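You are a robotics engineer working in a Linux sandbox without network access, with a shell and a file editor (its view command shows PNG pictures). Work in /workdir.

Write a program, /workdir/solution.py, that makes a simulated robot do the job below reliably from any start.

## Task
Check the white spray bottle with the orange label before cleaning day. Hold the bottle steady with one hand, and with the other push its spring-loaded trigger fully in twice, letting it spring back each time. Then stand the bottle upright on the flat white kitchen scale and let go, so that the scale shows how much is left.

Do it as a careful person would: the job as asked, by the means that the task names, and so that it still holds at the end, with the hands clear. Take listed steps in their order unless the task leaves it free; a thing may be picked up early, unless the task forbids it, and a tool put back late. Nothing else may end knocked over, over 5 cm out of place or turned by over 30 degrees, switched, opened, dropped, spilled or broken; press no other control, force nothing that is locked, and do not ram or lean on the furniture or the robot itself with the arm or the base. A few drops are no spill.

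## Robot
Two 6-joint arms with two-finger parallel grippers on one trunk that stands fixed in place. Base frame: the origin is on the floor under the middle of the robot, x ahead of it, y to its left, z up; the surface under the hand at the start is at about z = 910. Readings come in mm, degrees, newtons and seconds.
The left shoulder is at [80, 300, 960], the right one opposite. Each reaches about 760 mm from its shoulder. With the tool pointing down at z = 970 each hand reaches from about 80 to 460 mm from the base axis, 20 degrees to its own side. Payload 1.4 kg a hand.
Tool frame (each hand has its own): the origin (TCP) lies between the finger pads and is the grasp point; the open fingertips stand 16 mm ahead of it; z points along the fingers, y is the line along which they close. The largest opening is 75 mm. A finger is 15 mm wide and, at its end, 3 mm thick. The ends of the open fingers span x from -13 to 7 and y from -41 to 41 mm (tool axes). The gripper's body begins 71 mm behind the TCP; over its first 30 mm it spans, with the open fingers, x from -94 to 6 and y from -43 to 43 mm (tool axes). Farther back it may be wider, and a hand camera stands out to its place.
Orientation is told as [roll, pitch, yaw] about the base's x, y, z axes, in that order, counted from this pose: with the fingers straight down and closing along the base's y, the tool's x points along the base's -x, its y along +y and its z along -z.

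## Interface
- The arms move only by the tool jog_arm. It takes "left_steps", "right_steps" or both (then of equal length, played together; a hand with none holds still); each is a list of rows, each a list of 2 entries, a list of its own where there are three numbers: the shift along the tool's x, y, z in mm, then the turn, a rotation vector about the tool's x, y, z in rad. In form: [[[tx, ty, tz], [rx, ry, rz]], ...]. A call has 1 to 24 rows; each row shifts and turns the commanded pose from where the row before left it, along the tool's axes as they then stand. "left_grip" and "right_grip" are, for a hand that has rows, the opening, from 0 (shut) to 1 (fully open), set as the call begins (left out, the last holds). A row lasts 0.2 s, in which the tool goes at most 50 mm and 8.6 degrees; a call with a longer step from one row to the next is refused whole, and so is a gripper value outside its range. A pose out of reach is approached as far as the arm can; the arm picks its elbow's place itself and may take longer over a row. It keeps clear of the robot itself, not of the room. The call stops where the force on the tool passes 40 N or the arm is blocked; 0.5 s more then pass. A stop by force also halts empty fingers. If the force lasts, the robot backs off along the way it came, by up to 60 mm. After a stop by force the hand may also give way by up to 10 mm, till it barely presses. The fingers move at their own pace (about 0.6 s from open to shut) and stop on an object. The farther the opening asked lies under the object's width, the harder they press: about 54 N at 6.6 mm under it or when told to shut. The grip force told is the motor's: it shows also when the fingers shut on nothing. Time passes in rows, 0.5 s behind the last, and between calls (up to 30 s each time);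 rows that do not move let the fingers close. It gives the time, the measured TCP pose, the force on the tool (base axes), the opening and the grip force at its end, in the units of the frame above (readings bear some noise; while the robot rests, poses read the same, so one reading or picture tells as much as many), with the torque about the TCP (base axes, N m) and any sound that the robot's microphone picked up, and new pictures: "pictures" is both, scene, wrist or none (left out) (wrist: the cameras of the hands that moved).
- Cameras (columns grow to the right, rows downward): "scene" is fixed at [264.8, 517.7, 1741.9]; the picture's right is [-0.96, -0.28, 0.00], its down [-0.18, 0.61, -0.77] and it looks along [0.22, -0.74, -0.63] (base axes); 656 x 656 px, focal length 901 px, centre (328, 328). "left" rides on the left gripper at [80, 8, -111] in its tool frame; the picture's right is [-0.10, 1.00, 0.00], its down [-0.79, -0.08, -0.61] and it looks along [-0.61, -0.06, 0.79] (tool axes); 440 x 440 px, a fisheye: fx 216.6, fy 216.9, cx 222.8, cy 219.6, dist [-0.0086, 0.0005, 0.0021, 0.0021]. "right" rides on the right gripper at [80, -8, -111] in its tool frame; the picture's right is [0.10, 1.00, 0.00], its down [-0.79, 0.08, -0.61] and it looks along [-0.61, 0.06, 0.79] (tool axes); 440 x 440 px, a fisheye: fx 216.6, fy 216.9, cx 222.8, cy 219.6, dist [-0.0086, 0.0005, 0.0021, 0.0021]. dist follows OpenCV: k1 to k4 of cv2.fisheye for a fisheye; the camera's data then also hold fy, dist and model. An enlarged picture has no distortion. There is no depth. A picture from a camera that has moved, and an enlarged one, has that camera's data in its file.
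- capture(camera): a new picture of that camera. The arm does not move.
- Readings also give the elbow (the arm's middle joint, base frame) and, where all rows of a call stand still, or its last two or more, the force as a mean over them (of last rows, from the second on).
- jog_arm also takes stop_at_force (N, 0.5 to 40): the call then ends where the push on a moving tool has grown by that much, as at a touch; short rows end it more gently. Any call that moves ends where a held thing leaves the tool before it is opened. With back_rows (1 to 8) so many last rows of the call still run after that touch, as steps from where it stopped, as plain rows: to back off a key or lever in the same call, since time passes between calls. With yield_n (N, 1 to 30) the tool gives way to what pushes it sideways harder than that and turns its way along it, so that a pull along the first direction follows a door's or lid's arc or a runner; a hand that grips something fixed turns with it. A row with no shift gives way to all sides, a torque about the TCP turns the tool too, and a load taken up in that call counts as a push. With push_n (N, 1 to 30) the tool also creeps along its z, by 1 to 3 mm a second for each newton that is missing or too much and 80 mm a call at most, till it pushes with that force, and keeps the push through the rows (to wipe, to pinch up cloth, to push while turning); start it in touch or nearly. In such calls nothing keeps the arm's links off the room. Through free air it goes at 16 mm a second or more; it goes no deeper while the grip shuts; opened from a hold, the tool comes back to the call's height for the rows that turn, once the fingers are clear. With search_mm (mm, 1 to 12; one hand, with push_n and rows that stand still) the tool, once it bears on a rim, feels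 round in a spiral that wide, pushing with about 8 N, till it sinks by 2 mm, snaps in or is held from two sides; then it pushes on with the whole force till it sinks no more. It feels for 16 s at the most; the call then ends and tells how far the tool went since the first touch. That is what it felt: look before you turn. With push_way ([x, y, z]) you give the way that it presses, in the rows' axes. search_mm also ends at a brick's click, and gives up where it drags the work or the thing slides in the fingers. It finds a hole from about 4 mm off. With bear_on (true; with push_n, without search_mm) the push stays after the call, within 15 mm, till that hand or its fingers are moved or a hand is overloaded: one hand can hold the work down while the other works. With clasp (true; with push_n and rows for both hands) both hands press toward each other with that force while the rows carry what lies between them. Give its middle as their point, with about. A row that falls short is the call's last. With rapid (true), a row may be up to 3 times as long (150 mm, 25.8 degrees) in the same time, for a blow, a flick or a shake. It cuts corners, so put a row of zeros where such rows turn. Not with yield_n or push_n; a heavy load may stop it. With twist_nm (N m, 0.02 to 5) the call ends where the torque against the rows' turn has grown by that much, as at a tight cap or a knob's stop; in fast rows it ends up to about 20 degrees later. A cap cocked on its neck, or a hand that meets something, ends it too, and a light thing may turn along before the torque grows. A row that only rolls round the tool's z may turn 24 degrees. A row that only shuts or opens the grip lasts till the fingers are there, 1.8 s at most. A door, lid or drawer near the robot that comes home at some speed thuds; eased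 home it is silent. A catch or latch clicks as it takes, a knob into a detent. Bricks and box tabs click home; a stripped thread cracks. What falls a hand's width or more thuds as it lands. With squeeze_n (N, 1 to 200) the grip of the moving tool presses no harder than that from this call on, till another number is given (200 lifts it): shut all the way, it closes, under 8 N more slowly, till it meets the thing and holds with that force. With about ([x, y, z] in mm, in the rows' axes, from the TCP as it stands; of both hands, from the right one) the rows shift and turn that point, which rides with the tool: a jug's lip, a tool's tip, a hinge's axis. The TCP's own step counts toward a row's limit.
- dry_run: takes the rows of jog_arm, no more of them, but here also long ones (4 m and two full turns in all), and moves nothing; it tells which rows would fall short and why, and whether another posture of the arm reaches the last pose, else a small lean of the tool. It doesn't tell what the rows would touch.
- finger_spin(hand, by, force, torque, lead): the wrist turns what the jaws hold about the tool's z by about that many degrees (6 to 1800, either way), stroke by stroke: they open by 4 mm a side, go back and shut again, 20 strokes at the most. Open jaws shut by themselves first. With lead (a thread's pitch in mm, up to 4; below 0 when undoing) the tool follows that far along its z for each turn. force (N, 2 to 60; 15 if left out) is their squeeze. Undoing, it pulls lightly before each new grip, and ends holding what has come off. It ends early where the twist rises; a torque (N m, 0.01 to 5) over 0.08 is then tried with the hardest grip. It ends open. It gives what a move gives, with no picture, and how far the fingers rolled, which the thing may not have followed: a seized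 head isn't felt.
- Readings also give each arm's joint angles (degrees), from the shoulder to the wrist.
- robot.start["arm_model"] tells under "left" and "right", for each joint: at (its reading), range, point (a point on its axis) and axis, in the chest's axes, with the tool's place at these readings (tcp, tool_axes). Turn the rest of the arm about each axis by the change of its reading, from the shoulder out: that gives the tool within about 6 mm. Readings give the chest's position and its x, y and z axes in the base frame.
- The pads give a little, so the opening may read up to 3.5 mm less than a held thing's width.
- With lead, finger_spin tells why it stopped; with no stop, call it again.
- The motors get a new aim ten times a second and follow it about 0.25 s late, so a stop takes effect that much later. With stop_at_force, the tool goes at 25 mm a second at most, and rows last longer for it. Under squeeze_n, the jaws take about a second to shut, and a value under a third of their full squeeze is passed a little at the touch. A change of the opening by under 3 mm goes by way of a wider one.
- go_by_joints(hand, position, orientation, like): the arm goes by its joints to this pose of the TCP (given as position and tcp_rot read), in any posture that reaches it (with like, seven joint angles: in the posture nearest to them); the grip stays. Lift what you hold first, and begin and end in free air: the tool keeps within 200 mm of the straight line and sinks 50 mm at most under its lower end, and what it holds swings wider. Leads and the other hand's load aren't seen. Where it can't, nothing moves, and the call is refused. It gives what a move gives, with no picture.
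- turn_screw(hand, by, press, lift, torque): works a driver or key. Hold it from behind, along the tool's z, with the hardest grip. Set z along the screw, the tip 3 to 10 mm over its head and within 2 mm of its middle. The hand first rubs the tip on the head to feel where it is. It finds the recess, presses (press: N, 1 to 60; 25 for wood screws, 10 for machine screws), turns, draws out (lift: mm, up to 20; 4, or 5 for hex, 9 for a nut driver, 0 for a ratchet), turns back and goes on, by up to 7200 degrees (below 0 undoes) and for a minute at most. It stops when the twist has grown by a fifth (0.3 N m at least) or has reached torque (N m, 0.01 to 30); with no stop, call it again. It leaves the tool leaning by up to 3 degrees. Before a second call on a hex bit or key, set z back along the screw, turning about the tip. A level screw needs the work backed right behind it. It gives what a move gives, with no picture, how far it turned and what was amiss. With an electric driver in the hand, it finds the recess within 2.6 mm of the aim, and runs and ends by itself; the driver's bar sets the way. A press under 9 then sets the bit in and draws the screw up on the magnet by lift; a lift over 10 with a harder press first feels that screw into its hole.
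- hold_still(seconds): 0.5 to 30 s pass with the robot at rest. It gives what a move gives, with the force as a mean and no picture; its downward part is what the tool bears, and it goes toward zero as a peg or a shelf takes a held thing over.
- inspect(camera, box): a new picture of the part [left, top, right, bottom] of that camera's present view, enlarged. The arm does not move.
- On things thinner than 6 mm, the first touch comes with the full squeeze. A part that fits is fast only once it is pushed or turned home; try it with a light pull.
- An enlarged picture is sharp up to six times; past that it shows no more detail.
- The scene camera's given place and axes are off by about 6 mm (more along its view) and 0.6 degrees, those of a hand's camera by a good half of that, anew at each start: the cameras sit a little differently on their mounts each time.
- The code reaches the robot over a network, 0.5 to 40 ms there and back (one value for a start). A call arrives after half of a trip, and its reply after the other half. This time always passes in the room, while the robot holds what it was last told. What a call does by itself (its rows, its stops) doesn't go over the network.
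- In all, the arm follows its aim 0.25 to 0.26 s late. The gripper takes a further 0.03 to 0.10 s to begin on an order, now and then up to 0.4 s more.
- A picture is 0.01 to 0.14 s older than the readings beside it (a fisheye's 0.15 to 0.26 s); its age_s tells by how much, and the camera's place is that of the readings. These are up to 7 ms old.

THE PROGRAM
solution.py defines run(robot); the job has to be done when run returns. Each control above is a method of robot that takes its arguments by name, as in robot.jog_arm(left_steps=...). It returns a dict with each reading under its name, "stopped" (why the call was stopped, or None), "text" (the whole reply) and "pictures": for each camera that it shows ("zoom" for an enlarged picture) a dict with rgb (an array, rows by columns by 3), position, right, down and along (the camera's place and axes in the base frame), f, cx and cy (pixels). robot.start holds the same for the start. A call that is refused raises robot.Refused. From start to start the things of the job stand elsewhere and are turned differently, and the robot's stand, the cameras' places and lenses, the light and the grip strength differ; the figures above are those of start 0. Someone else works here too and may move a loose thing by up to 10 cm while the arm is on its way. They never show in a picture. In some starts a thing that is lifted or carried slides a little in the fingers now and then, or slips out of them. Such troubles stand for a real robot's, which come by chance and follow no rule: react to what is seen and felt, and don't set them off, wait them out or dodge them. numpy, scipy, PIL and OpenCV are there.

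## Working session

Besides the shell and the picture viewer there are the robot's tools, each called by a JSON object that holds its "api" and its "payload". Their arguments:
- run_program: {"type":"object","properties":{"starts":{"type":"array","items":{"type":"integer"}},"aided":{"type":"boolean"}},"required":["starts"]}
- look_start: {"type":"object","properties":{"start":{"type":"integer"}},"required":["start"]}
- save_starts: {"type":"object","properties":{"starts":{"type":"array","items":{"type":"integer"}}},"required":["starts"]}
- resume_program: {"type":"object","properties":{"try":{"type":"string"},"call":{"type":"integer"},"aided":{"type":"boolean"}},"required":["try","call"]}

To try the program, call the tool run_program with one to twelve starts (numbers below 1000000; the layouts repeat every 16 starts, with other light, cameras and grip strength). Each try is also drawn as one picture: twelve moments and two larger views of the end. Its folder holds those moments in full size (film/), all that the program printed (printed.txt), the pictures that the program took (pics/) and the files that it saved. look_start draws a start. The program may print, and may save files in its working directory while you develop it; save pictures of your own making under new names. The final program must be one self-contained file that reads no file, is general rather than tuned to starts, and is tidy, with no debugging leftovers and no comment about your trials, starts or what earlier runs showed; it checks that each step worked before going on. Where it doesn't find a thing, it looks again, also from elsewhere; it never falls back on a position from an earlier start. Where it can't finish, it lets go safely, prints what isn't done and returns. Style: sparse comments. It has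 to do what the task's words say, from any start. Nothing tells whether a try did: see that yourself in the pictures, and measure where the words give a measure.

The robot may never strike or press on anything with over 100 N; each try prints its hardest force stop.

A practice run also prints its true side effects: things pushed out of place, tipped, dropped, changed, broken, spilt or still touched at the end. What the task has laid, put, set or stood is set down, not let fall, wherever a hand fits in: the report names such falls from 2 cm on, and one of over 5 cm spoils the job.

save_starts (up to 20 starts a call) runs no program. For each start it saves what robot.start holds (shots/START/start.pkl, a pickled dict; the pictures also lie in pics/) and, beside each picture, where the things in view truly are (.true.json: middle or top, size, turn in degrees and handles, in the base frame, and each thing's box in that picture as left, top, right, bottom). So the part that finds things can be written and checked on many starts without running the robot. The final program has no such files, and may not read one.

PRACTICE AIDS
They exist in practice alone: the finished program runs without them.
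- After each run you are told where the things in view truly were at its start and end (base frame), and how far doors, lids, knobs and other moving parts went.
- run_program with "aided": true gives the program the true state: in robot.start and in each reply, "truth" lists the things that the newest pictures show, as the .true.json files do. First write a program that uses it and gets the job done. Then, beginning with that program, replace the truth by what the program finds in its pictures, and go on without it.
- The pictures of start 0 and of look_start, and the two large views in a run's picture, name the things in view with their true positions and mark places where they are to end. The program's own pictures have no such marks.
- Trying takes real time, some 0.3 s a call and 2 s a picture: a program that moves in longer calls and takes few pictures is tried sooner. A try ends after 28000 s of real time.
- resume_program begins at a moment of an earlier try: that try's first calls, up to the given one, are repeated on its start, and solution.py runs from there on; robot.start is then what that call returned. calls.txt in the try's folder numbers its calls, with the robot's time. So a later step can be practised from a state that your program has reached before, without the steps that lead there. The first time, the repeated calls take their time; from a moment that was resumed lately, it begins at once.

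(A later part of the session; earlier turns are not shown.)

```bash
cd /workdir; cat build.sh; wc -l src/*; cat src/d_job.py
```

```text
#!/bin/bash
# ./build.sh -> debug build; ./build.sh final -> tidy build
cd /workdir
if [ "$1" = final ]; then cat src/[a-d]_*.py | grep -v '#DBG' > solution.py; else cat src/*.py > solution.py; fi
python -c "import ast;exec(open('solution.py').read())" && wc -l solution.py
  152 src/a_kin.py
  336 src/b_vis.py
  179 src/c_arm.py
  465 src/d_job.py
   45 src/z_dbg.py
 1177 total


# ---------------------------------------------------------------- the job

ATTEMPTS = 8
STANDOFF = 130.0
NECK = np.array([0.0, 0, 188])
PADS = np.array([0.0, 0, 4])
NECK_OPENING = 0.31  # squeezes the neck, yet cannot catch the narrower head after a slip
WEIGHT = 8.2
CLEARANCE = 28.0
TRIGGER_FACE = np.array([45.0, 0, 211])
FINGERTIP = np.array([-4.0, 0, 16])
PUSH = np.array([-0.96, 0, 0.27])  # square to the trigger's face at half its travel
PUSH_FORCES = (15, 18, 21)


def park_pose(arm):
    return pose([385, 300 * SIDE[arm.hand], 1010], facing(0, 33))


def lookout_poses(arm):
    side = SIDE[arm.hand]
    return [pose([375, 290 * side, z], facing(-25 * side, dip)) for z, dip in ((1170, 18), (1080, 65))]


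def hand_pose(point, heading, gap, on_tool):
    """The tool, nearly level, with one of its points a gap short of a point in the room."""
    R = facing(heading, -10 * (1 - gap / STANDOFF))
    return pose(point - gap * facing(heading)[:, 2] - R @ on_tool, R)


def grip_pose(B, angle, gap=0.0):
    """The neck between the pads; at angle 0 the hand comes from behind the bottle, at 180 from the nozzle."""
    return hand_pose(apply(B, NECK), azimuth(B[:, 0]) + angle, gap, PADS)


def push_pose(B, angle, gap=0.0, pull=0.0):
    return hand_pose(apply(B @ hinge(pull), TRIGGER_FACE), azimuth(B[:, 0]) + angle, gap, FINGERTIP)


def straight(B, level):
    return upright(apply(B, NECK), level, azimuth(B[:, 0]))


def cheapest(options):
    return min(options, key=lambda option: option[0])


class Job(Rig):
    def __init__(self, robot):
        super().__init__(robot)
        self.scale = None
        self.seen = None  # the bottle where a hand's camera saw it last
        self.holder = None
        self.held = None  # the bottle in the holder's tool frame
        self.stood = None  # where it last stood flat
        self.pushes = 0

    # Finding things

    def locate_scale(self, B, arm=None):
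        """Update the scale's pose if the scene camera, or else a hand's camera, shows it past the bottle at B."""
        view = self.overview(arm)
        view.hide([] if arm else self.left.blocks() + self.right.blocks())
        view.hide([] if B is None else [apply(B, solid.points) for solid in PARTS])
        camera, found = view.T, []
        for pitch in range(-6, 7, 2) if arm else [0]:
            view.T = camera @ pose([0, 0, 0], rot("x", pitch))
            _, rough = find_scale(view, (600, -50), (250, 450), range(-90, 90, 6))
            score, scale = find_scale(view, rough[:2, 3], (20, 20), azimuth(rough[:, 0]) + np.arange(-4, 5, 2))
            turned = scale @ pose([0, 0, 0], rot("z", 180))
            found.append((-score, turned if shows_display(view, turned) and not shows_display(view, scale) else scale))
        doubt, scale = cheapest(found)
        trace("scale", scale[:2, 3], round(azimuth(scale[:, 0])), round(-doubt, 2))  #DBG
        if self.scale is not None and not arm and -doubt < 0.3:
            score, _ = find_scale(view, self.scale[:2, 3], (6, 6), [azimuth(self.scale[:, 0])])
            if score > max(0.08, -doubt - 0.06):
                return True
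        if -doubt > 0.17:
            self.scale = scale
        return -doubt > 0.17

    def off_scale(self, points):
        return scale_distance(apply(inv(self.scale), points))

    def level_under(self, B):
        return SCALE_TOP if self.scale is not None and self.off_scale(B[:3, 3]) < 0 else COUNTER

    def scene_look(self, guess):
        """The bottle near a guess as the scene camera sees it, or None."""
        view = self.zoom(apply(guess, HEAD), 85)
        _, guess = match_bottle(view, guess, range(-180, 180, 10), 50)[0]
        B, _, share = search_bottle(view, guess, range(-20, 21, 10), 20, 1.5)
        trace_fit("scene", view, 0, share, B)  #DBG
        return on_support(view, B, self.level_under(on_support(view, B, SCALE_TOP))) if share > 0.55 else None

    def locate_bottle(self, arm=None):
        for guess in spot_bottles(self.overview(arm))[:4]:
            try:
                B = self.look_standing(arm, guess, self.level_under(guess), True) if arm else self.scene_look(guess)
            except Setback:
                continue
            if B is not None:
                return B if tilt(B) > 7 and not arm else straight(B, self.level_under(B))
        return None

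    def survey(self):
        """Find the scale and the standing bottle, if need be with the arms elsewhere and by their cameras."""
        B = self.locate_bottle()
        scale_found = self.locate_scale(B)
        for arm in (self.right, self.left):
            for T in lookout_poses(arm):
                if B is None or not scale_found:
                    self.swing(arm, T)
                    for camera in (None, arm):
                        B = self.locate_bottle(camera) if B is None else B
                        scale_found = scale_found or self.locate_scale(B, camera)
            self.park(arm)
        if B is None or not scale_found:
            raise Setback("no standing bottle was found" if scale_found else "the scale was not found")
        return B

    def hand_view(self, arm, guess, half):
        view = self.zoom(apply(guess, 205 * UP), half, arm)
        view.hide([apply(arm.tool, block) for block in hand_blocks(arm.width)])
        return view

    def accept(self, sighting):
        if sighting.share < 0.55:
            raise Setback("the bottle is not where it was")
        self.seen = sighting.pose
        return sighting

    def hand_search(self, arm, guess):
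        """The bottle as a hand's camera sees it, from a guess that may be some centimetres and degrees off."""
        _, guess = match_bottle(self.hand_view(arm, guess, 160), guess, (-15, 0, 15), 100)[0]
        view = self.hand_view(arm, guess, 85)
        seen = search_bottle(view, guess, range(-20, 21, 10), 20, 4)
        trace_fit(arm.hand, view, 0, seen.share, seen.pose, seen.pull, arm)  #DBG
        return self.accept(seen)

    def hand_look(self, arm, guess, pull=None):
        view = self.hand_view(arm, guess, 70)
        seen = fit_bottle(view, guess, pull=pull)
        if seen.share < 0.75:
            for score, B in match_bottle(view, guess, range(-30, 31, 10), 30)[:3]:
                seen = max(seen, fit_bottle(view, B, pull=pull), key=lambda s: s.share)
        trace_fit(arm.hand, view, 0, seen.share, seen.pose, seen.pull, arm)  #DBG
        return self.accept(seen)

    def look_standing(self, arm, guess, level, first=False):
        """Look from a hand; if the bottle is known to stand flat at a level, that also corrects the arm's readings."""
        if arm.camera_shift is None and arm.width > 70:
            arm.camera_shift = camera_shift(self.zoom(arm.tool[:3, 3], 75, arm), arm.tool, arm.width)
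            trace("camera", arm.hand, arm.camera_shift)  #DBG
        seen = (self.hand_search if first else self.hand_look)(arm, guess).pose
        in_tool = inv(arm.tool) @ seen
        if level is not None:
            if tilt(seen) > (8 if arm.sightings else 15):
                raise Setback("the bottle does not stand upright")
            arm.calibrate(in_tool, level)
        return arm.tool @ in_tool

    # Planning

    def best_grip(self, arm, B, front):
        """The cost and angle of the easiest grip on the neck, from the nozzle's side or from behind."""
        side = SIDE[arm.hand]
        angles = [(180 + a, a / 9) for a in range(-20, 21, 5)] if front else \
            [(side * a, (a - 15) / 25) for a in range(-15, 46, 5)]
        return cheapest((odd ** 2 + arm.strain(grip_pose(B, a), WEIGHT * UP) + arm.strain(grip_pose(B, a, STANDOFF)), a)
                        for a, odd in angles)

    def best_push(self, arm, B):
        force = 18 * B[:3, :3] @ PUSH

        def cost(angle):
            T = push_pose(B, angle)
            return arm.strain(T, force) + arm.overbend(T, force) + arm.strain(push_pose(B, angle, 80))

        return cheapest((((angle - 180) / 14) ** 2 + cost(angle), angle) for angle in range(155, 206, 5))

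    def work_place(self, front):
        """Where the held bottle should stand for the other hand to grip it (front) or else to push its trigger."""
        arm, other = self.holder, self.other(self.holder)

        def cost(B):
            T, force = B @ inv(self.held), -18 * B[:3, :3] @ PUSH
            if front:
                return arm.strain(T, WEIGHT * UP) + self.best_grip(other, B, False)[0]
            return arm.strain(T, force) + arm.overbend(T, force) + self.best_push(other, B)[0]

        here = self.bottle
        options = [] if self.unsteady(here) else [(cost(here) - 1.5, here)]
        for x in (520, 560):
            for y in range(-60, 181, 40):
                if self.off_scale([x, y, 0]) > 85:
                    for heading in range(90, 131, 10):
                        B = upright((x, y), COUNTER, -SIDE[arm.hand] * heading * (-1 if front else 1))
                        options.append((cost(B) + norm(B[:2, 3] - here[:2, 3]) / 300, B))
        trace("work", options[0][0], cheapest(options)[0])  #DBG
        return cheapest(options)[1]

    def on_pan(self):
        """Where the held bottle should stand on the scale: turned no more than keeps the wrist before the robot."""
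        arm, pan = self.holder, apply(self.scale, PAN)
        ahead, now = azimuth(pan - shoulder(arm.hand)), azimuth(arm.tool[:, 2])
        widest = np.clip(np.degrees((pan[1] + 400) / 280), ahead + 5, ahead + 50)
        return upright(pan, SCALE_TOP, azimuth(self.bottle[:, 0]) + np.clip(now, ahead, widest) - now)

    # Handling the bottle

    @property
    def bottle(self):
        return self.holder.tool @ self.held

    def park(self, arm):
        """Back away from the bottle, then open the hand and bring it out of the way."""
        if norm(difference(arm.aim, park_pose(arm))[0]) < 30 and arm.width > 70:
            return
        heading = azimuth(arm.aim[:, 2])
        if self.seen is not None and norm(self.seen[:2, 3] - arm.aim[:2, 3]) < 110:
            back = 115 - (apply(self.seen, NECK) - arm.aim[:3, 3]) @ facing(heading)[:, 2]
            self.move(arm, arm.line(pose(arm.aim[:3, 3] - back * facing(heading)[:, 2], facing(heading, -3))))
        if arm.aim[2, 3] < 990:
            self.move(arm, arm.line(pose((1000 - arm.aim[2, 3]) * UP) @ arm.aim, 30))
        self.swing(arm, park_pose(arm), grip=1)

    def unsteady(self, B):
        """Whether the bottle leans or has its foot across the scale's rim."""
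        foot = self.off_scale(apply(B, ring(0, 45, 24)))
        return tilt(B) > 7 or foot.min() < 0 < foot.max()

    def reach(self, arm, start, angle):
        """Bring the open fingers around the neck."""
        level = None if self.unsteady(start) else start[2, 3]
        self.swing(arm, grip_pose(start, angle, STANDOFF), grip=1)
        B = self.look_standing(arm, start, level, first=True)
        for gap in (65, 0):
            self.move(arm, arm.line(grip_pose(B, angle, gap)), rest=2)
            self.settle(arm, 5)
            B = self.look_standing(arm, B, level)
        self.holder, self.held = arm, inv(arm.tool) @ B
        self.align(start)
        self.align(self.scene_look(start))

    def align(self, B):
        """Tie the holding arm's places to the scene camera's, which has the bottle at B."""
        if B is not None:
            self.holder.drift = self.holder.drift + (apply(B, NECK) - apply(self.bottle, NECK)) * [1, 1, 0]
            trace("drift", self.holder.drift, "offsets", self.holder.offsets)  #DBG

    def grip(self):
        """Shut the fingers on the neck, just under the wider collar."""
        arm = self.holder
        angle = azimuth(arm.aim[:, 2]) - azimuth(self.bottle[:, 0])
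        for lower in (0, 3, -3):
            self.loosen()
            for _ in range(3):
                T = pose(-lower * UP) @ grip_pose(self.bottle, angle)
                if count_steps(arm.tool, T, 2.5, 4) == 1:
                    break
                self.move(arm, arm.line(T), rest=2)
                self.settle(arm, 2.5)
                self.held = inv(arm.tool) @ self.hand_look(arm, self.bottle).pose
            self.set_grip(arm, NECK_OPENING)
            if arm.width < 31.3 or self.unsteady(self.bottle):
                break
        if self.unsteady(self.bottle) or not self.gripping():
            self.check_hold()
        else:
            self.stood = straight(self.bottle, self.level_under(self.bottle))

    def gripping(self):
        return self.holder is not None and 26.5 < self.holder.width < 36

    def check_hold(self):
        """Make sure that the neck is still held, and see how the bottle has turned in the fingers."""
        if not self.gripping():
            raise Setback("the bottle's neck is not between the fingers")
        seen = self.scene_look(self.bottle)
        if seen is not None:
            self.held = inv(self.holder.tool) @ pose(apply(self.bottle, NECK), seen[:3, :3]) @ pose(-NECK)
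            self.align(seen)

    def open_hand(self):
        arm = self.holder
        if norm(difference(arm.tool, arm.aim)[0]) > 15:
            arm.restart()
        if arm.width < 70:
            self.set_grip(arm, 0.5)
            self.set_grip(arm, 1)

    def loosen(self):
        """Let the bottle settle on its foot between the open fingers, and see where it then stands."""
        arm = self.holder
        if arm.width < 70:
            self.open_hand()
            B = self.look_standing(arm, self.bottle, self.level_under(self.bottle))
            self.held = inv(arm.tool) @ B
            self.align(self.scene_look(B))

    def hop(self, target):
        """Lift, carry and set down in one sweep, as the soft arm counts as blocked if it halts under this load."""
        arm, B = self.holder, self.bottle
        level = self.level_under(B)
        start = straight(B, level)
        shift, turn = difference(start, target)
        crossing = self.off_scale(np.linspace(start[:3, 3], target[:3, 3], 20)).min() < 70
        top = (SCALE_TOP if crossing else COUNTER) + CLEARANCE
        rows = np.arange(1, 19)
        heights = np.interp(rows, [0, 3, 15, 18], [level, top, top, target[2, 3] - 2]) + np.clip(B[2, 3] - level, -10, 10)
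        shares = np.interp(rows, [2, 4, 14, 16], [0, 0.07, 0.93, 1])
        path = [arm.joints_for(upright(start[:3, 3] + s * shift, z, azimuth(B[:, 0]) + s * turn[2]) @ inv(self.held))
                for s, z in zip(shares, heights)]
        self.move(arm, [arm.goal] * 2, 0.35 * WEIGHT * UP)
        commands = arm.commands([arm.goal] * 2, WEIGHT * UP) + arm.commands(path)
        arm.lead, arm.trim = np.zeros(6), np.zeros(6)
        self.send({arm: commands + arm.commands([arm.goal] * 4, np.zeros(3))})

    def stand_at(self, choose):
        """Carry the bottle till it stands free at the place that choose gives for the scale as last seen."""
        for tolerance in (10, 10, 12, 15, 18, 18):
            self.locate_scale(self.bottle)
            if not self.unsteady(self.bottle):
                self.loosen()
            target = choose()
            if count_steps(straight(self.bottle, 0), straight(target, 0), tolerance, 15) == 1 and not self.gripping():
                return
            if not self.gripping():
                self.grip()
            self.hop(target)
            self.check_hold()
        raise Setback("the bottle has not come to stand where it should")

    def release(self):
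        self.open_hand()
        arm, self.seen, self.holder = self.holder, self.bottle, None
        self.park(arm)

    def let_go(self):
        """From any state: shed all force, see that the bottle can stand, open the hands and bring them clear."""
        if any(arm.force.any() for arm in self.arms):
            self.send({arm: arm.commands([arm.goal] * 6, np.zeros(3)) for arm in self.arms})
        for arm in self.arms:
            if arm is not self.holder:
                self.park(arm)
        if self.gripping() and self.stood is not None:
            self.check_hold()
            back, self.stood = self.stood, None
            if self.unsteady(self.bottle):
                self.hop(back)
        if self.holder:
            self.release()

    # The steps of the job

    def hold_for_pushing(self):
        """Get the bottle into one hand, gripped from behind, with its trigger toward the other hand."""
        for _ in range(3):
            B = self.survey()
            options = []
            for arm in self.arms:
                for front in (False, True):
                    cost, angle = self.best_grip(arm, B, front)
                    options.append((cost + 4 * front + 0.7 * ((arm is self.right) == front), arm, front, angle))
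            trace("grips", [(round(float(min(c, 99)), 1), a.hand, f, g) for c, a, f, g in options])  #DBG
            _, arm, front, angle = cheapest(options)
            self.reach(arm, B, angle)
            self.stand_at(lambda: self.work_place(front))
            if not front:
                self.grip()
                return
            self.release()
        raise Setback("the bottle could not be turned to be held from behind")

    def press(self, pusher, B, angle, force, pull=0.0):
        """Move the fingertips along the trigger's way while both arms build up or shed opposite forces."""
        push = force * B[:3, :3] @ PUSH
        path = [pusher.joints_for(T) for T in between(pusher.aim, push_pose(B, angle, 0, pull), 8)]
        self.send({pusher: pusher.commands(path, push),
                   self.holder: self.holder.commands([self.holder.goal] * 8, -push * [1.08, 1.08, 1])}, rest=2)

    def push_once(self, pusher, B, angle):
        for _ in range(4):
            self.move(pusher, pusher.line(push_pose(B, angle, 8), 8), rest=2)
            self.settle(pusher, 2.5)
            B = self.hand_look(pusher, B).pose
            if norm(difference(pusher.tool, push_pose(B, angle, 8))[0]) < 3:
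                break
        self.move(pusher, pusher.line(push_pose(B, angle), 3))
        clicks, pull = self.clicks, 0
        try:
            for force in PUSH_FORCES:
                self.press(pusher, B, angle, force, FULL_PULL)
                before, pull = pull, self.hand_look(pusher, B, pull=17).pull
                if pull > FULL_PULL - 1 or pull < before + 1:
                    break
        except Setback:
            self.pushes += self.clicks > clicks
            raise
        full = pull > FULL_PULL - 4
        self.pushes += full
        self.press(pusher, B, angle, 0)
        self.move(pusher, pusher.line(push_pose(B, angle, 12), 6), rest=2)
        seen = self.hand_look(pusher, B, pull=0)
        if not full or seen.pull > 4:
            raise Setback("the trigger did not go fully in and spring back")
        return seen.pose

    def work_trigger(self):
        self.hold_for_pushing()
        pusher, B = self.other(self.holder), self.bottle
        _, angle = self.best_push(pusher, B)
        level = self.level_under(B)
        self.swing(pusher, push_pose(B, angle, 80), grip=1)
        B = self.look_standing(pusher, B, level, first=True)
        self.move(pusher, pusher.line(push_pose(B, angle, 25)), rest=2)
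        B = self.look_standing(pusher, B, level)
        self.set_grip(pusher, 0)
        while self.pushes < 2:
            B = self.push_once(pusher, B, angle)
        self.park(pusher)

    def stands_on_pan(self, B):
        trace("on pan", apply(inv(self.scale), B[:3, 3]) - PAN)  #DBG
        return norm(apply(inv(self.scale), B[:3, 3]) - PAN) < 22

    def weigh(self):
        arm = self.right
        if self.holder is self.left:
            self.release()
        if self.holder is None:
            B = self.survey()
            if self.stands_on_pan(B):
                return
            self.reach(arm, B, cheapest(self.best_grip(arm, B, front) for front in (False, True))[1])
        self.stand_at(self.on_pan)
        self.release()
        if not self.stands_on_pan(self.survey()):
            raise Setback("the bottle does not stand in the middle of the scale")


def run(robot):
    job = Job(robot)
    try:  #DBG
        run2(robot, job)  #DBG
    finally:  #DBG
        trace_end(job)  #DBG
def run2(robot, job):  #DBG
    for attempt in range(ATTEMPTS + 1):
        try:
            job.let_go()
            if attempt == ATTEMPTS:
                break
            if job.pushes < 2:
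                job.work_trigger()
            job.weigh()
            print("Done: the trigger was pushed twice and the bottle stands on the scale.")
            return
        except (Setback, robot.Refused) as why:
            print(f"Setback: {why}")
            trace("SETBACK", why)  #DBG
    print(f"Not done: the trigger was pushed {job.pushes} of 2 times, and the bottle is not seen standing on the scale.")
```

```bash
cd /workdir; cat src/a_kin.py src/b_vis.py
```

```text
"""Push a spray bottle's trigger twice while the other hand holds it, then stand it on the kitchen scale.

Lengths are in mm, angles in degrees, forces in newtons; poses are 4 x 4 matrices.
"""
from collections import namedtuple
from functools import cached_property

import cv2
import numpy as np
from scipy.optimize import least_squares
from scipy.spatial import ConvexHull
from scipy.spatial.transform import Rotation

COUNTER = 910.0
UP = np.array([0.0, 0, 1])
norm = np.linalg.norm


class Setback(Exception):
    """A step has not worked."""


# ---------------------------------------------------------------- geometry

def rot(axis, angle):
    c, s = np.cos(np.radians(angle)), np.sin(np.radians(angle))
    return np.array({"x": [[1, 0, 0], [0, c, -s], [0, s, c]],
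                     "y": [[c, 0, s], [0, 1, 0], [-s, 0, c]],
                     "z": [[c, -s, 0], [s, c, 0], [0, 0, 1]]}[axis])


def turn_by(vector):
    return Rotation.from_rotvec(np.radians(vector)).as_matrix()


def pose(p, R=None):
    T = np.eye(4)
    T[:3, 3] = p
    if R is not None:
        T[:3, :3] = R
    return T


def inv(T):
    return pose(-T[:3, :3].T @ T[:3, 3], T[:3, :3].T)


def apply(T, points):
    return np.asarray(points, float) @ T[:3, :3].T + T[:3, 3]


def unit(v):
    return v / norm(v, axis=-1, keepdims=True)


def wrap(angle):
    return (angle + 180.0) % 360.0 - 180.0


def azimuth(v):
    return np.degrees(np.arctan2(v[1], v[0]))


def tilt(T):
    return np.degrees(np.arccos(np.clip(T[2, 2], -1, 1)))


def upright(xy, level, heading):
    return pose([xy[0], xy[1], level], rot("z", heading))


def difference(A, B):
    return B[:3, 3] - A[:3, 3], np.degrees(Rotation.from_matrix(B[:3, :3] @ A[:3, :3].T).as_rotvec())


def count_steps(A, B, mm, degrees):
    shift, turn = difference(A, B)
    return int(max(norm(shift) / mm, norm(turn) / degrees)) + 1


def between(A, B, n):
    shift, turn = difference(A, B)
    return [pose(A[:3, 3] + shift * k / n, turn_by(turn * k / n) @ A[:3, :3]) for k in range(1, n + 1)]


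# ---------------------------------------------------------------- the arms' mechanics

SIDE = {"left": 1, "right": -1}
TOOL_DOWN = np.diag([-1.0, 1.0, -1.0])
TOOL_LEVEL = np.array([[0.0, 0, 1], [0, 1, 0], [-1, 0, 0]])
LINKS = [("z", 0, (20, 0, 0)), ("y", 0, (0, 0, 264)), ("y", -90, (245, 0, 60)),
         ("y", 0, (74, 0, 0)), ("z", 0, (0, 0, 0)), ("x", 0, (166.3, 0, -44))]
LOW = np.array([-120.0, -30, 20, -87, -86, -116])
HIGH = np.array([120.0, 110, 173, 87.5, 86, 116])
STIFFNESS = np.array([80e3, 80e3, 80e3, 10e3, 10e3, 10e3])  # N mm per radian
FRICTION = np.array([0.22, 0.7, 0.45, 0.45, 0.35, 0.4])  # degrees by which a moving joint trails


def facing(heading, dip=0.0):
    return rot("z", heading) @ rot("y", dip) @ TOOL_LEVEL


def shoulder(hand):
    return np.array([60.0, 300 * SIDE[hand], 960])


def chain(hand, joints):
    """The tool's pose, and a point on each joint's axis with its direction."""
    p, R, points, axes = shoulder(hand), np.eye(3), [], []
    for angle, (axis, zero, link) in zip(joints, LINKS):
        points.append(p)
        axes.append(R[:, "xyz".index(axis)])
        R = R @ rot(axis, angle + zero)
        p = p + R @ link
    return pose(p, R @ TOOL_LEVEL), np.array(points), np.array(axes)


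def forward(hand, joints):
    return chain(hand, joints)[0]


def inverse(hand, T):
    """Joint angles for a tool pose; they break the limits if it is out of reach."""
    R = T[:3, :3]
    wrist = apply(T, [-44, 0, -166.3]) - shoulder(hand)
    swivel = azimuth(wrist)
    z = rot("z", -swivel) @ R[:, 2]
    yaw = np.degrees(np.arcsin(np.clip(z[1], -1, 1)))
    dip = azimuth([z[0], -z[2]])
    roll = azimuth(((rot("z", swivel) @ rot("y", dip) @ rot("z", yaw)).T @ R)[1:, 1])
    out, _, up = rot("z", -swivel) @ wrist - [20, 0, 0] - rot("y", dip) @ [74, 0, 0]
    a, b, d = 264.0, np.hypot(245, 60), np.hypot(out, up)
    cosines = (a * a + d * d - b * b) / (2 * a * d), (d * d - a * a - b * b) / (2 * a * b)
    rise, bend = np.degrees(np.arccos(np.clip(cosines, -1, 1)))
    lean, elbow = azimuth([up, out]) - rise, bend + azimuth([245, 60])
    return np.array([swivel, lean, elbow, wrap(dip - lean - elbow + 90), yaw, roll])


def wind_up(hand, joints, force):
    """How far the soft joints must be commanded past their place for the tool to exert this force."""
    T, points, axes = chain(hand, joints)
    return np.degrees(np.cross(axes, T[:3, 3] - points) @ force / STIFFNESS)


def hand_blocks(width):
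    """The corners of the gripper's convex pieces in the tool frame."""
    waist = [(6, 0, -11), (6, 7.8, -11), (-24, 0, -11)]
    end = [(6, 0, 15), (6, 3.3, 16), (-4, 0, 15), (-4, 3.3, 15), (-12, 0, 6)]
    root = [(6, 0, -58), (6, 27, -58), (-53, 0, -58)]
    rack = np.array([(x, y, z) for x in (6, -50) for y in (-50, 50) for z in (-60, -110)])
    return [(np.array(waist + part) + [0, width / 2, 0]) * [1, side, 1]
            for side in (-1, 1) for part in (end, root)] + [rack]


# ---------------------------------------------------------------- pictures

class View:
    """A picture and its camera."""

    def __init__(self, picture):
        self.rgb = np.asarray(picture["rgb"])
        axes = np.array([picture["right"], picture["down"], picture["along"]], float).T
        self.T = pose(picture["position"], Rotation.from_matrix(axes).as_matrix())
        self.f = np.array([picture["f"], picture.get("fy", picture["f"])], float)
        self.c = np.array([picture["cx"], picture["cy"]], float)
        self.fisheye = [*picture["dist"][::-1], 1] if picture.get("model") == "fisheye" else None
        self.clear = np.pad(np.ones(np.subtract(self.rgb.shape[:2], 8), np.float32), 4)

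    @property
    def eye(self):
        return self.T[:3, 3]

    def project(self, points):
        d = apply(inv(self.T), points)
        if self.fisheye is None:
            return self.c + self.f * d[..., :2] / np.maximum(d[..., 2:], 1)
        r = norm(d[..., :2], axis=-1, keepdims=True) + 1e-9
        t = np.arctan2(r, d[..., 2:])
        return self.c + self.f * d[..., :2] / r * t * np.polyval(self.fisheye, t * t)

    def rays(self, pixels):
        m = (np.asarray(pixels, float) - self.c) / self.f
        r = norm(m, axis=-1, keepdims=True) + 1e-9
        t = np.arctan(r)
        if self.fisheye is not None:
            for _ in range(6):
                t = r / np.polyval(self.fisheye, t * t)
        return np.concatenate([m / r * np.sin(t), np.cos(t)], -1) @ self.T[:3, :3].T

    def at_level(self, ray, z):
        return self.eye + ray * (z - self.eye[2]) / ray[2]

    def sample(self, image, points):
        at = np.atleast_2d(*(self.project(points) - 0.5).astype(np.float32).T)
        return cv2.remap(image, at[0].T.copy(), at[1].T.copy(), cv2.INTER_LINEAR)

    def silhouette(self, blocks):
        mask = np.zeros(self.rgb.shape[:2], np.uint8)
        for corners in blocks:
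            hull = cv2.convexHull(((self.project(corners) - 0.5) * 16).round().astype(np.int32))
            cv2.fillConvexPoly(mask, hull, 1, shift=4)
        return mask.astype(np.float32)

    def hide(self, blocks):
        self.clear *= 1 - cv2.dilate(self.silhouette(blocks), np.ones((11, 11)))

    @cached_property
    def gradients(self):
        image = cv2.GaussianBlur(np.log(self.rgb.astype(np.float32) + 80), (0, 0), 0.9) * 1.7
        return cv2.Sobel(image, -1, 1, 0) / 8, cv2.Sobel(image, -1, 0, 1) / 8

    @cached_property
    def orange(self):
        r, g, b = np.moveaxis(cv2.GaussianBlur(self.rgb.astype(np.float32), (0, 0), 0.6), 2, 0)
        vivid = (r - b > 0.48 * r) & (r - b > 32)
        return (vivid & (g - b < 0.54 * (r - b)) & (g - b > 0.1 * (r - b))).astype(np.float32)


def sight_axes(eye, point, up=UP):
    ahead = unit(point - eye)
    across = unit(np.cross(ahead, up))
    return across, np.cross(ahead, across), ahead


def slopes(image):
    image = cv2.GaussianBlur(image.astype(np.float32), (0, 0), 1.3)
    return np.dstack([cv2.Sobel(image, -1, 1, 0), cv2.Sobel(image, -1, 0, 1)]) / 8


def edge_directions(grey, faint):
    g = slopes(np.log(grey + 20.0))
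    return g / np.hypot(norm(g, axis=2, keepdims=True), faint)


def slide_outline(edges, outline):
    """The best agreement (up to 1) of an outline's slopes with the edges, and its top left corner there."""
    _, best, _, corner = cv2.minMaxLoc(cv2.matchTemplate(edges, outline, cv2.TM_CCORR))
    return best / norm(outline[..., :2], axis=2).sum(), np.array(corner)


def camera_shift(view, tool, width):
    """How far a hand's camera sits from its given place (tool axes), judged by the open fingertips, or None."""
    edges = edge_directions(view.rgb.max(2), 0.04)
    outline = -slopes(view.silhouette([apply(tool, block) for block in hand_blocks(width)]))
    A, b = np.zeros((3, 3)), np.zeros(3)
    for side in (-1, 1):
        tip = apply(tool, [0, side * (width / 2 + 2), 4])
        u, v = view.project(tip).astype(int)
        left, top = max(u - 80, 0), max(v - 80, 0)
        score, corner = slide_outline(edges[top:v + 80, left:u + 80], outline[v - 35:v + 35, u - 35:u + 35])
        if score < 0.45:
            return None
        ray = view.rays(view.project(tip) + corner + [left - u + 35, top - v + 35])
        aside = np.eye(3) - np.outer(ray, ray)
        A, b = A + aside, b + aside @ (tip - view.eye)
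    shift = np.linalg.solve(A, b) @ tool[:3, :3]
    return shift if norm(shift) < 25 else None


# ---------------------------------------------------------------- the scale

SCALE_HALF = np.array([110.0, 85.0])
SCALE_TOP = COUNTER + 18
PAN = np.array([18.0, 0, 0])  # the scale's x runs from its display toward the pan


def scale_distance(points):
    """Distance from the scale's rounded rim, in its own frame; negative inside."""
    return norm(np.maximum(np.abs(points[..., :2]) - SCALE_HALF + 18, 0), axis=-1) - 18


def level_grid(half_x, half_y):
    x, y = np.meshgrid(np.arange(-half_x, half_x + 1, 2.0), np.arange(-half_y, half_y + 1, 2.0))
    return np.dstack([x, y, 0 * x])


def find_scale(view, near, reach, headings):
    """A score and the pose of the scale's top within reach of a place; rim in view but not seen counts against it."""
    area = level_grid(*np.add(reach, 140)) + [near[0], near[1], SCALE_TOP]
    white = cv2.morphologyEx(view.sample(view.rgb.min(2), area), cv2.MORPH_OPEN, np.ones((7, 7)))
    shown = cv2.erode(view.sample(view.clear, area), np.ones((5, 5)))
    edges = np.dstack([edge_directions(white, 0.03) * shown[..., None], -0.4 * shown])
    found = []
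    for heading in headings:
        rim = slopes(np.clip(0.5 - scale_distance(level_grid(140, 140) @ rot("z", heading)) / 2, 0, 1))
        score, (u, v) = slide_outline(edges, np.dstack([rim, norm(rim, axis=2)]))
        found.append((score, upright(area[v + 70, u + 70], SCALE_TOP, heading)))
    return max(found, key=lambda f: f[0])


def shows_display(view, scale):
    """Whether the greenish display lies where this pose of the scale puts it."""
    def green(centre):
        patch = apply(scale, level_grid(12, 24) + centre)
        return np.median(np.log(view.sample(view.rgb, patch) + 10.0) @ [-1, 2, -1] * view.sample(view.clear, patch))

    return green([-86, 10, 0]) - green([-40, 10, 0]) > 0.07


# ---------------------------------------------------------------- the bottle
# Its frame: the origin under its foot, z up the neck, x toward the nozzle.

class Solid:
    """A convex piece of the bottle."""

    def __init__(self, part, points):
        self.part, self.points = part, np.array(points, float)
        self.planes = np.unique(ConvexHull(self.points).equations.round(4), axis=0).astype(np.float32)
        self.middle = (self.points.min(0) + self.points.max(0)) / 2
        self.radius = norm(self.points - self.middle, axis=1).max()

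    def depth(self, eye, rays):
        out = np.full(rays.shape[:-1], np.inf)
        close = norm(np.cross(self.middle - eye, rays), axis=-1) < self.radius
        gap = (self.planes[:, :3] @ eye + self.planes[:, 3]).astype(np.float32)
        rate = rays[close].astype(np.float32) @ self.planes[:, :3].T
        t = -gap / np.where(rate == 0, 1e-12, rate)
        near, far = np.where(rate < 0, t, 0).max(-1), np.where(rate < 0, np.inf, t).min(-1)
        out[close] = np.where(near < far, near, np.inf)
        return out


def ring(z, a, b=None, power=2.0):
    t = np.arange(32) * np.pi / 16
    c, s = np.cos(t), np.sin(t)
    k = (np.abs(c) ** power + np.abs(s) ** power) ** (-1 / power)
    return list(np.c_[a * c * k, (b or a) * s * k, np.full(32, z)])


def slab(half, bevel, *profile):
    profile = np.array(profile, float)
    ahead, behind = unit(np.roll(profile, -1, 0) - profile), unit(np.roll(profile, 1, 0) - profile)
    inset = profile + bevel * (ahead + behind) / np.abs(ahead[:, :1] * behind[:, 1:] - ahead[:, 1:] * behind[:, :1])
    return [(x, side * y, z) for rim, y in ((profile, half - bevel), (inset, half)) for x, z in rim for side in (-1, 1)]


BODY = [(5, 52.9, 29.3, 2.61), (85, 52.9, 29.3, 2.61), (97, 52.8, 28.7, 2.66), (109, 50.4, 27.5, 2.62),
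        (121, 44.8, 24.4, 2.6), (135, 37.4, 20.3, 2.57), (150, 29.6, 20.4, 2.37), (162, 23.2, 20, 2.17),
        (174, 16.9, 16.6), (181, 14.2), (188, 13.5), (208, 13.5)]
PARTS = [
    Solid("collar", ring(208, 16.2) + ring(226.2, 16.2)),
    Solid("stem", ring(226.2, 10.4) + ring(241, 10.4)),
    Solid("nozzle", slab(7.8, 0.8, (44.3, 251.7), (57.3, 251.7), (57.3, 266.4), (44.3, 266.4))),
    Solid("trigger", slab(6.5, 0.6, (30.3, 246.1), (39.6, 247.2), (46.4, 220), (39.2, 222.1))),
    Solid("trigger", slab(6.5, 0.6, (46.4, 220), (43.4, 201), (38.4, 201), (39.2, 222.1))),
    Solid("head", slab(11.7, 1.6, (-15.8, 236.4), (11.5, 238.9), (43.8, 248.6), (43, 269.4), (-20.6, 266),
                       (-28.2, 262.7))),
    Solid("head", slab(11.7, 1.6, (-20.6, 266), (-28.2, 262.7), (-32, 257.1), (-39.3, 230.4), (-33.4, 225.3),
                       (-15.8, 236.4))),
] + [Solid("body", ring(*a) + ring(*b)) for a, b in zip(BODY, BODY[1:])]
NAMES = np.array([solid.part for solid in PARTS] + [""])
ORANGE = np.isin(NAMES, ["collar", "stem", "nozzle", "trigger"])
HEAD = np.array([0.0, 0, 230])
PIVOT = np.array([33.0, 0, 248])
FULL_PULL = 20.0

Sighting = namedtuple("Sighting", "pose pull share")


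def hinge(pull):
    return pose(PIVOT, rot("y", pull)) @ pose(-PIVOT)


def first_hit(eye, targets, pull):
    """Index of the piece seen from eye toward each target, -1 for none."""
    back = inv(hinge(pull))
    rays = unit(targets - eye)
    depth = np.array([s.depth(apply(back, eye), rays @ back[:3, :3].T) if s.part == "trigger" else s.depth(eye, rays)
                      for s in PARTS])
    return np.where(np.isfinite(depth.min(0)), depth.argmin(0), -1)


def borders(eye, pull):
    """The parts' borders as seen from eye: points, outward directions and the piece of each."""
    across, down, ahead = sight_axes(eye, 150 * UP)
    points, normals, owner = [], [], []
    for i, solid in enumerate(PARTS):
        V = apply(hinge(pull), solid.points) if solid.part == "trigger" else solid.points
        flat = (V - eye) @ np.c_[across, down] / np.maximum((V - eye) @ ahead, 1)[:, None]
        hull = V[ConvexHull(flat).vertices]
        edge = np.roll(hull, -1, 0) - hull
        way = np.r_[0, np.cumsum(norm(np.cross(edge, unit(hull - eye)), axis=1))]
        at = np.arange(0.5, way[-1], 1.2 if V[:, 2].max() > 200 else 2.5)
        k = np.searchsorted(way, at) - 1
        P = hull[k] + edge[k] * ((at - way[k]) / np.diff(way)[k])[:, None]
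        points.append(P)
        normals.append(unit(np.cross(edge[k], P - eye)))
        owner.append(np.full(len(P), i))
    P, N, owner = map(np.concatenate, (points, normals, owner))
    keep = (first_hit(eye, P - 0.1 * N, pull) == owner) & (NAMES[first_hit(eye, P + 0.4 * N, pull)] != NAMES[owner])
    return P[keep], N[keep], owner[keep]


def match_bottle(view, guess, turns, reach):
    """Scores and rough poses near a guess, best first, from sliding the orange parts over the picture."""
    centre = apply(guess, HEAD)
    across, down, _ = sight_axes(view.eye, centre, guess[:3, 2])
    plane = pose(centre, np.c_[across, down, np.cross(across, down)])
    seen = cv2.GaussianBlur(view.sample(view.orange, apply(plane, level_grid(66 + reach, 66 + reach))), (0, 0), 1.0)
    found = []
    for turn in turns:
        B = guess @ pose([0, 0, 0], rot("z", turn))
        hits = first_hit(apply(inv(B), view.eye), apply(inv(B) @ plane, level_grid(66, 66)), 0)
        model = cv2.GaussianBlur(ORANGE[hits].astype(np.float32), (0, 0), 1.0)
        both = cv2.matchTemplate(seen, model, cv2.TM_CCORR)
        either = cv2.matchTemplate(seen * seen, np.ones_like(model), cv2.TM_CCORR) + (model * model).sum() + 1
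        _, best, _, (u, v) = cv2.minMaxLoc(2 * both / either)
        found.append((best, pose((2 * u - reach) * across + (2 * v - reach) * down) @ B))
    return sorted(found, key=lambda f: -f[0])


def spot_bottles(view):
    """Rough poses, best first, of what looks like the head of a standing bottle anywhere on the counter."""
    _, _, stats, centres = cv2.connectedComponentsWithStats(view.orange.astype(np.uint8))
    tried, found = [], []
    for k in np.argsort(-stats[1:, 4])[:30] + 1:
        ray = view.rays(centres[k] + 0.5)
        high = view.eye[2] > COUNTER + 400
        for p in [view.at_level(ray, COUNTER + 222)] if high else view.eye + np.outer(np.geomspace(200, 750, 9), ray):
            plausible = 330 < p[0] < 900 and abs(p[1]) < 550 and abs(p[2] - COUNTER - 222) < 80
            if stats[k, 4] >= 6 and plausible and (p - view.eye) @ ray > 100 and all(norm(p - q) > 25 for q in tried):
                tried.append(p)
                found.append(match_bottle(view, upright(p, p[2] - 222, 0), range(0, 360, 15), 50)[0])
    return [B for score, B in sorted(found, key=lambda f: -f[0]) if score > 0.5]


def nearest_edges(view, points, normals, spread):
    """For each point, the way along its normal to the likeliest edge in the picture, and that edge's strength."""
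    px = view.project(points)
    along = unit(view.project(points + np.cross(normals, unit(points - view.eye))) - px)
    outward = along[:, ::-1] * [1, -1]
    scale = ((view.project(points + normals) - px) * outward).sum(1)
    steps = np.linspace(-2.5, 2.5, 41)
    spread = np.maximum(spread, 0.7 / np.abs(scale))
    at = (px[:, None] - 0.5 + (outward * (scale * spread)[:, None])[:, None] * steps[:, None]).astype(np.float32)
    gx, gy = (cv2.remap(g, at[..., 0], at[..., 1], cv2.INTER_CUBIC) for g in view.gradients)
    across, beside = (((gx * d[:, :1, None] + gy * d[:, 1:, None]) ** 2).sum(2) for d in (outward, along))
    g = np.sqrt(np.maximum(across - 3 * beside, 0))
    a, b, c = g[:, :-2], g[:, 1:-1], g[:, 2:]
    strength = ((b > a) & (b >= c)) * b * b / (b * b + 0.04 ** 2)
    k = (strength * (1 + 2 * b) * np.exp(-steps[1:-1] ** 2 / 2)).argmax(1)
    a, b, c, strength = (v[np.arange(len(k)), k] for v in (a, b, c, strength))
    return spread * (steps[k + 1] + 0.125 * np.clip(0.5 * (a - c) / (a - 2 * b + c - 1e-9), -1, 1)), strength


def fit_bottle(view, guess, lean=4.0, pull=None):
    """Refine a pose, and the trigger's pull if one is given, till the model's borders lie on the picture's edges."""
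    centre = apply(guess, HEAD)
    home = np.r_[np.zeros(6), pull or 0]
    prior = 1 / np.array([30, 30, 30, lean, lean, 15, 0.01 if pull is None else 30]) ** 2
    x, B = home, guess
    for i, soft in enumerate((3, 3, 2.5, 2, 2, 1.5, 1.5, 1, 1, 0.8, 0.6, 0.5, 0.4, 0.4, 0.4)):
        if i % 3 == 0 or pull is not None:
            P, N, owner = borders(apply(inv(B), view.eye), x[6])
            shown = view.sample(view.clear, apply(B, P)).ravel() > 0.5 if len(P) else []
            if np.sum(shown) < 60:
                return Sighting(guess, 0, 0)
            P, N, owner = P[shown], N[shown], owner[shown]
        points, normals = apply(B, P), N @ B[:3, :3].T
        spread = soft * (0.7 + norm(P - HEAD, axis=1) / 70)
        gap, strength = nearest_edges(view, points, normals, spread)
        weight = strength / (1 + (gap / spread) ** 2) ** 2
        swing = np.cross(P - PIVOT, N)[:, 1] * (NAMES[owner] == "trigger")
        J = np.c_[normals, np.radians(np.cross(points - apply(B, HEAD), normals)), np.radians(swing)]
        x = x + np.linalg.solve(J.T @ (J * weight[:, None]) + np.diag(prior), J.T @ (weight * gap) - prior * (x - home))
        B = pose(centre + x[:3], turn_by(x[3:6])) @ pose(-centre) @ guess
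    good = (np.abs(gap) < 0.7) & (strength > 0.3)
    if good.mean() > getattr(view, 'dbg', (0, np.zeros(1)))[1].mean(): view.dbg = points, good  #DBG
    return Sighting(B, x[6], good.mean())


def search_bottle(view, guess, turns, reach, lean):
    """The best fit near a guess, which is also tried leaning to either side."""
    centre, seen = apply(guess, HEAD), Sighting(guess, 0, 0)
    for roll in (0, -4, 4, -8, 8, -14, 14, -20, 20):
        rolled = pose(centre, turn_by(roll * unit(centre - view.eye))) @ pose(-centre) @ guess
        for score, B in match_bottle(view, rolled, turns, reach)[:2]:
            if score > 0.5:
                seen = max(seen, fit_bottle(view, B, lean), key=lambda s: s.share)
            if seen.share > 0.85 - 0.015 * abs(roll):
                return seen
    return seen


def on_support(view, B, level):
    """The pose with its foot at this level that looks from this camera as B does."""
    sight = apply(B, HEAD) - view.eye
    return pose(sight * (level - B[2, 3]) / sight[2]) @ B
```

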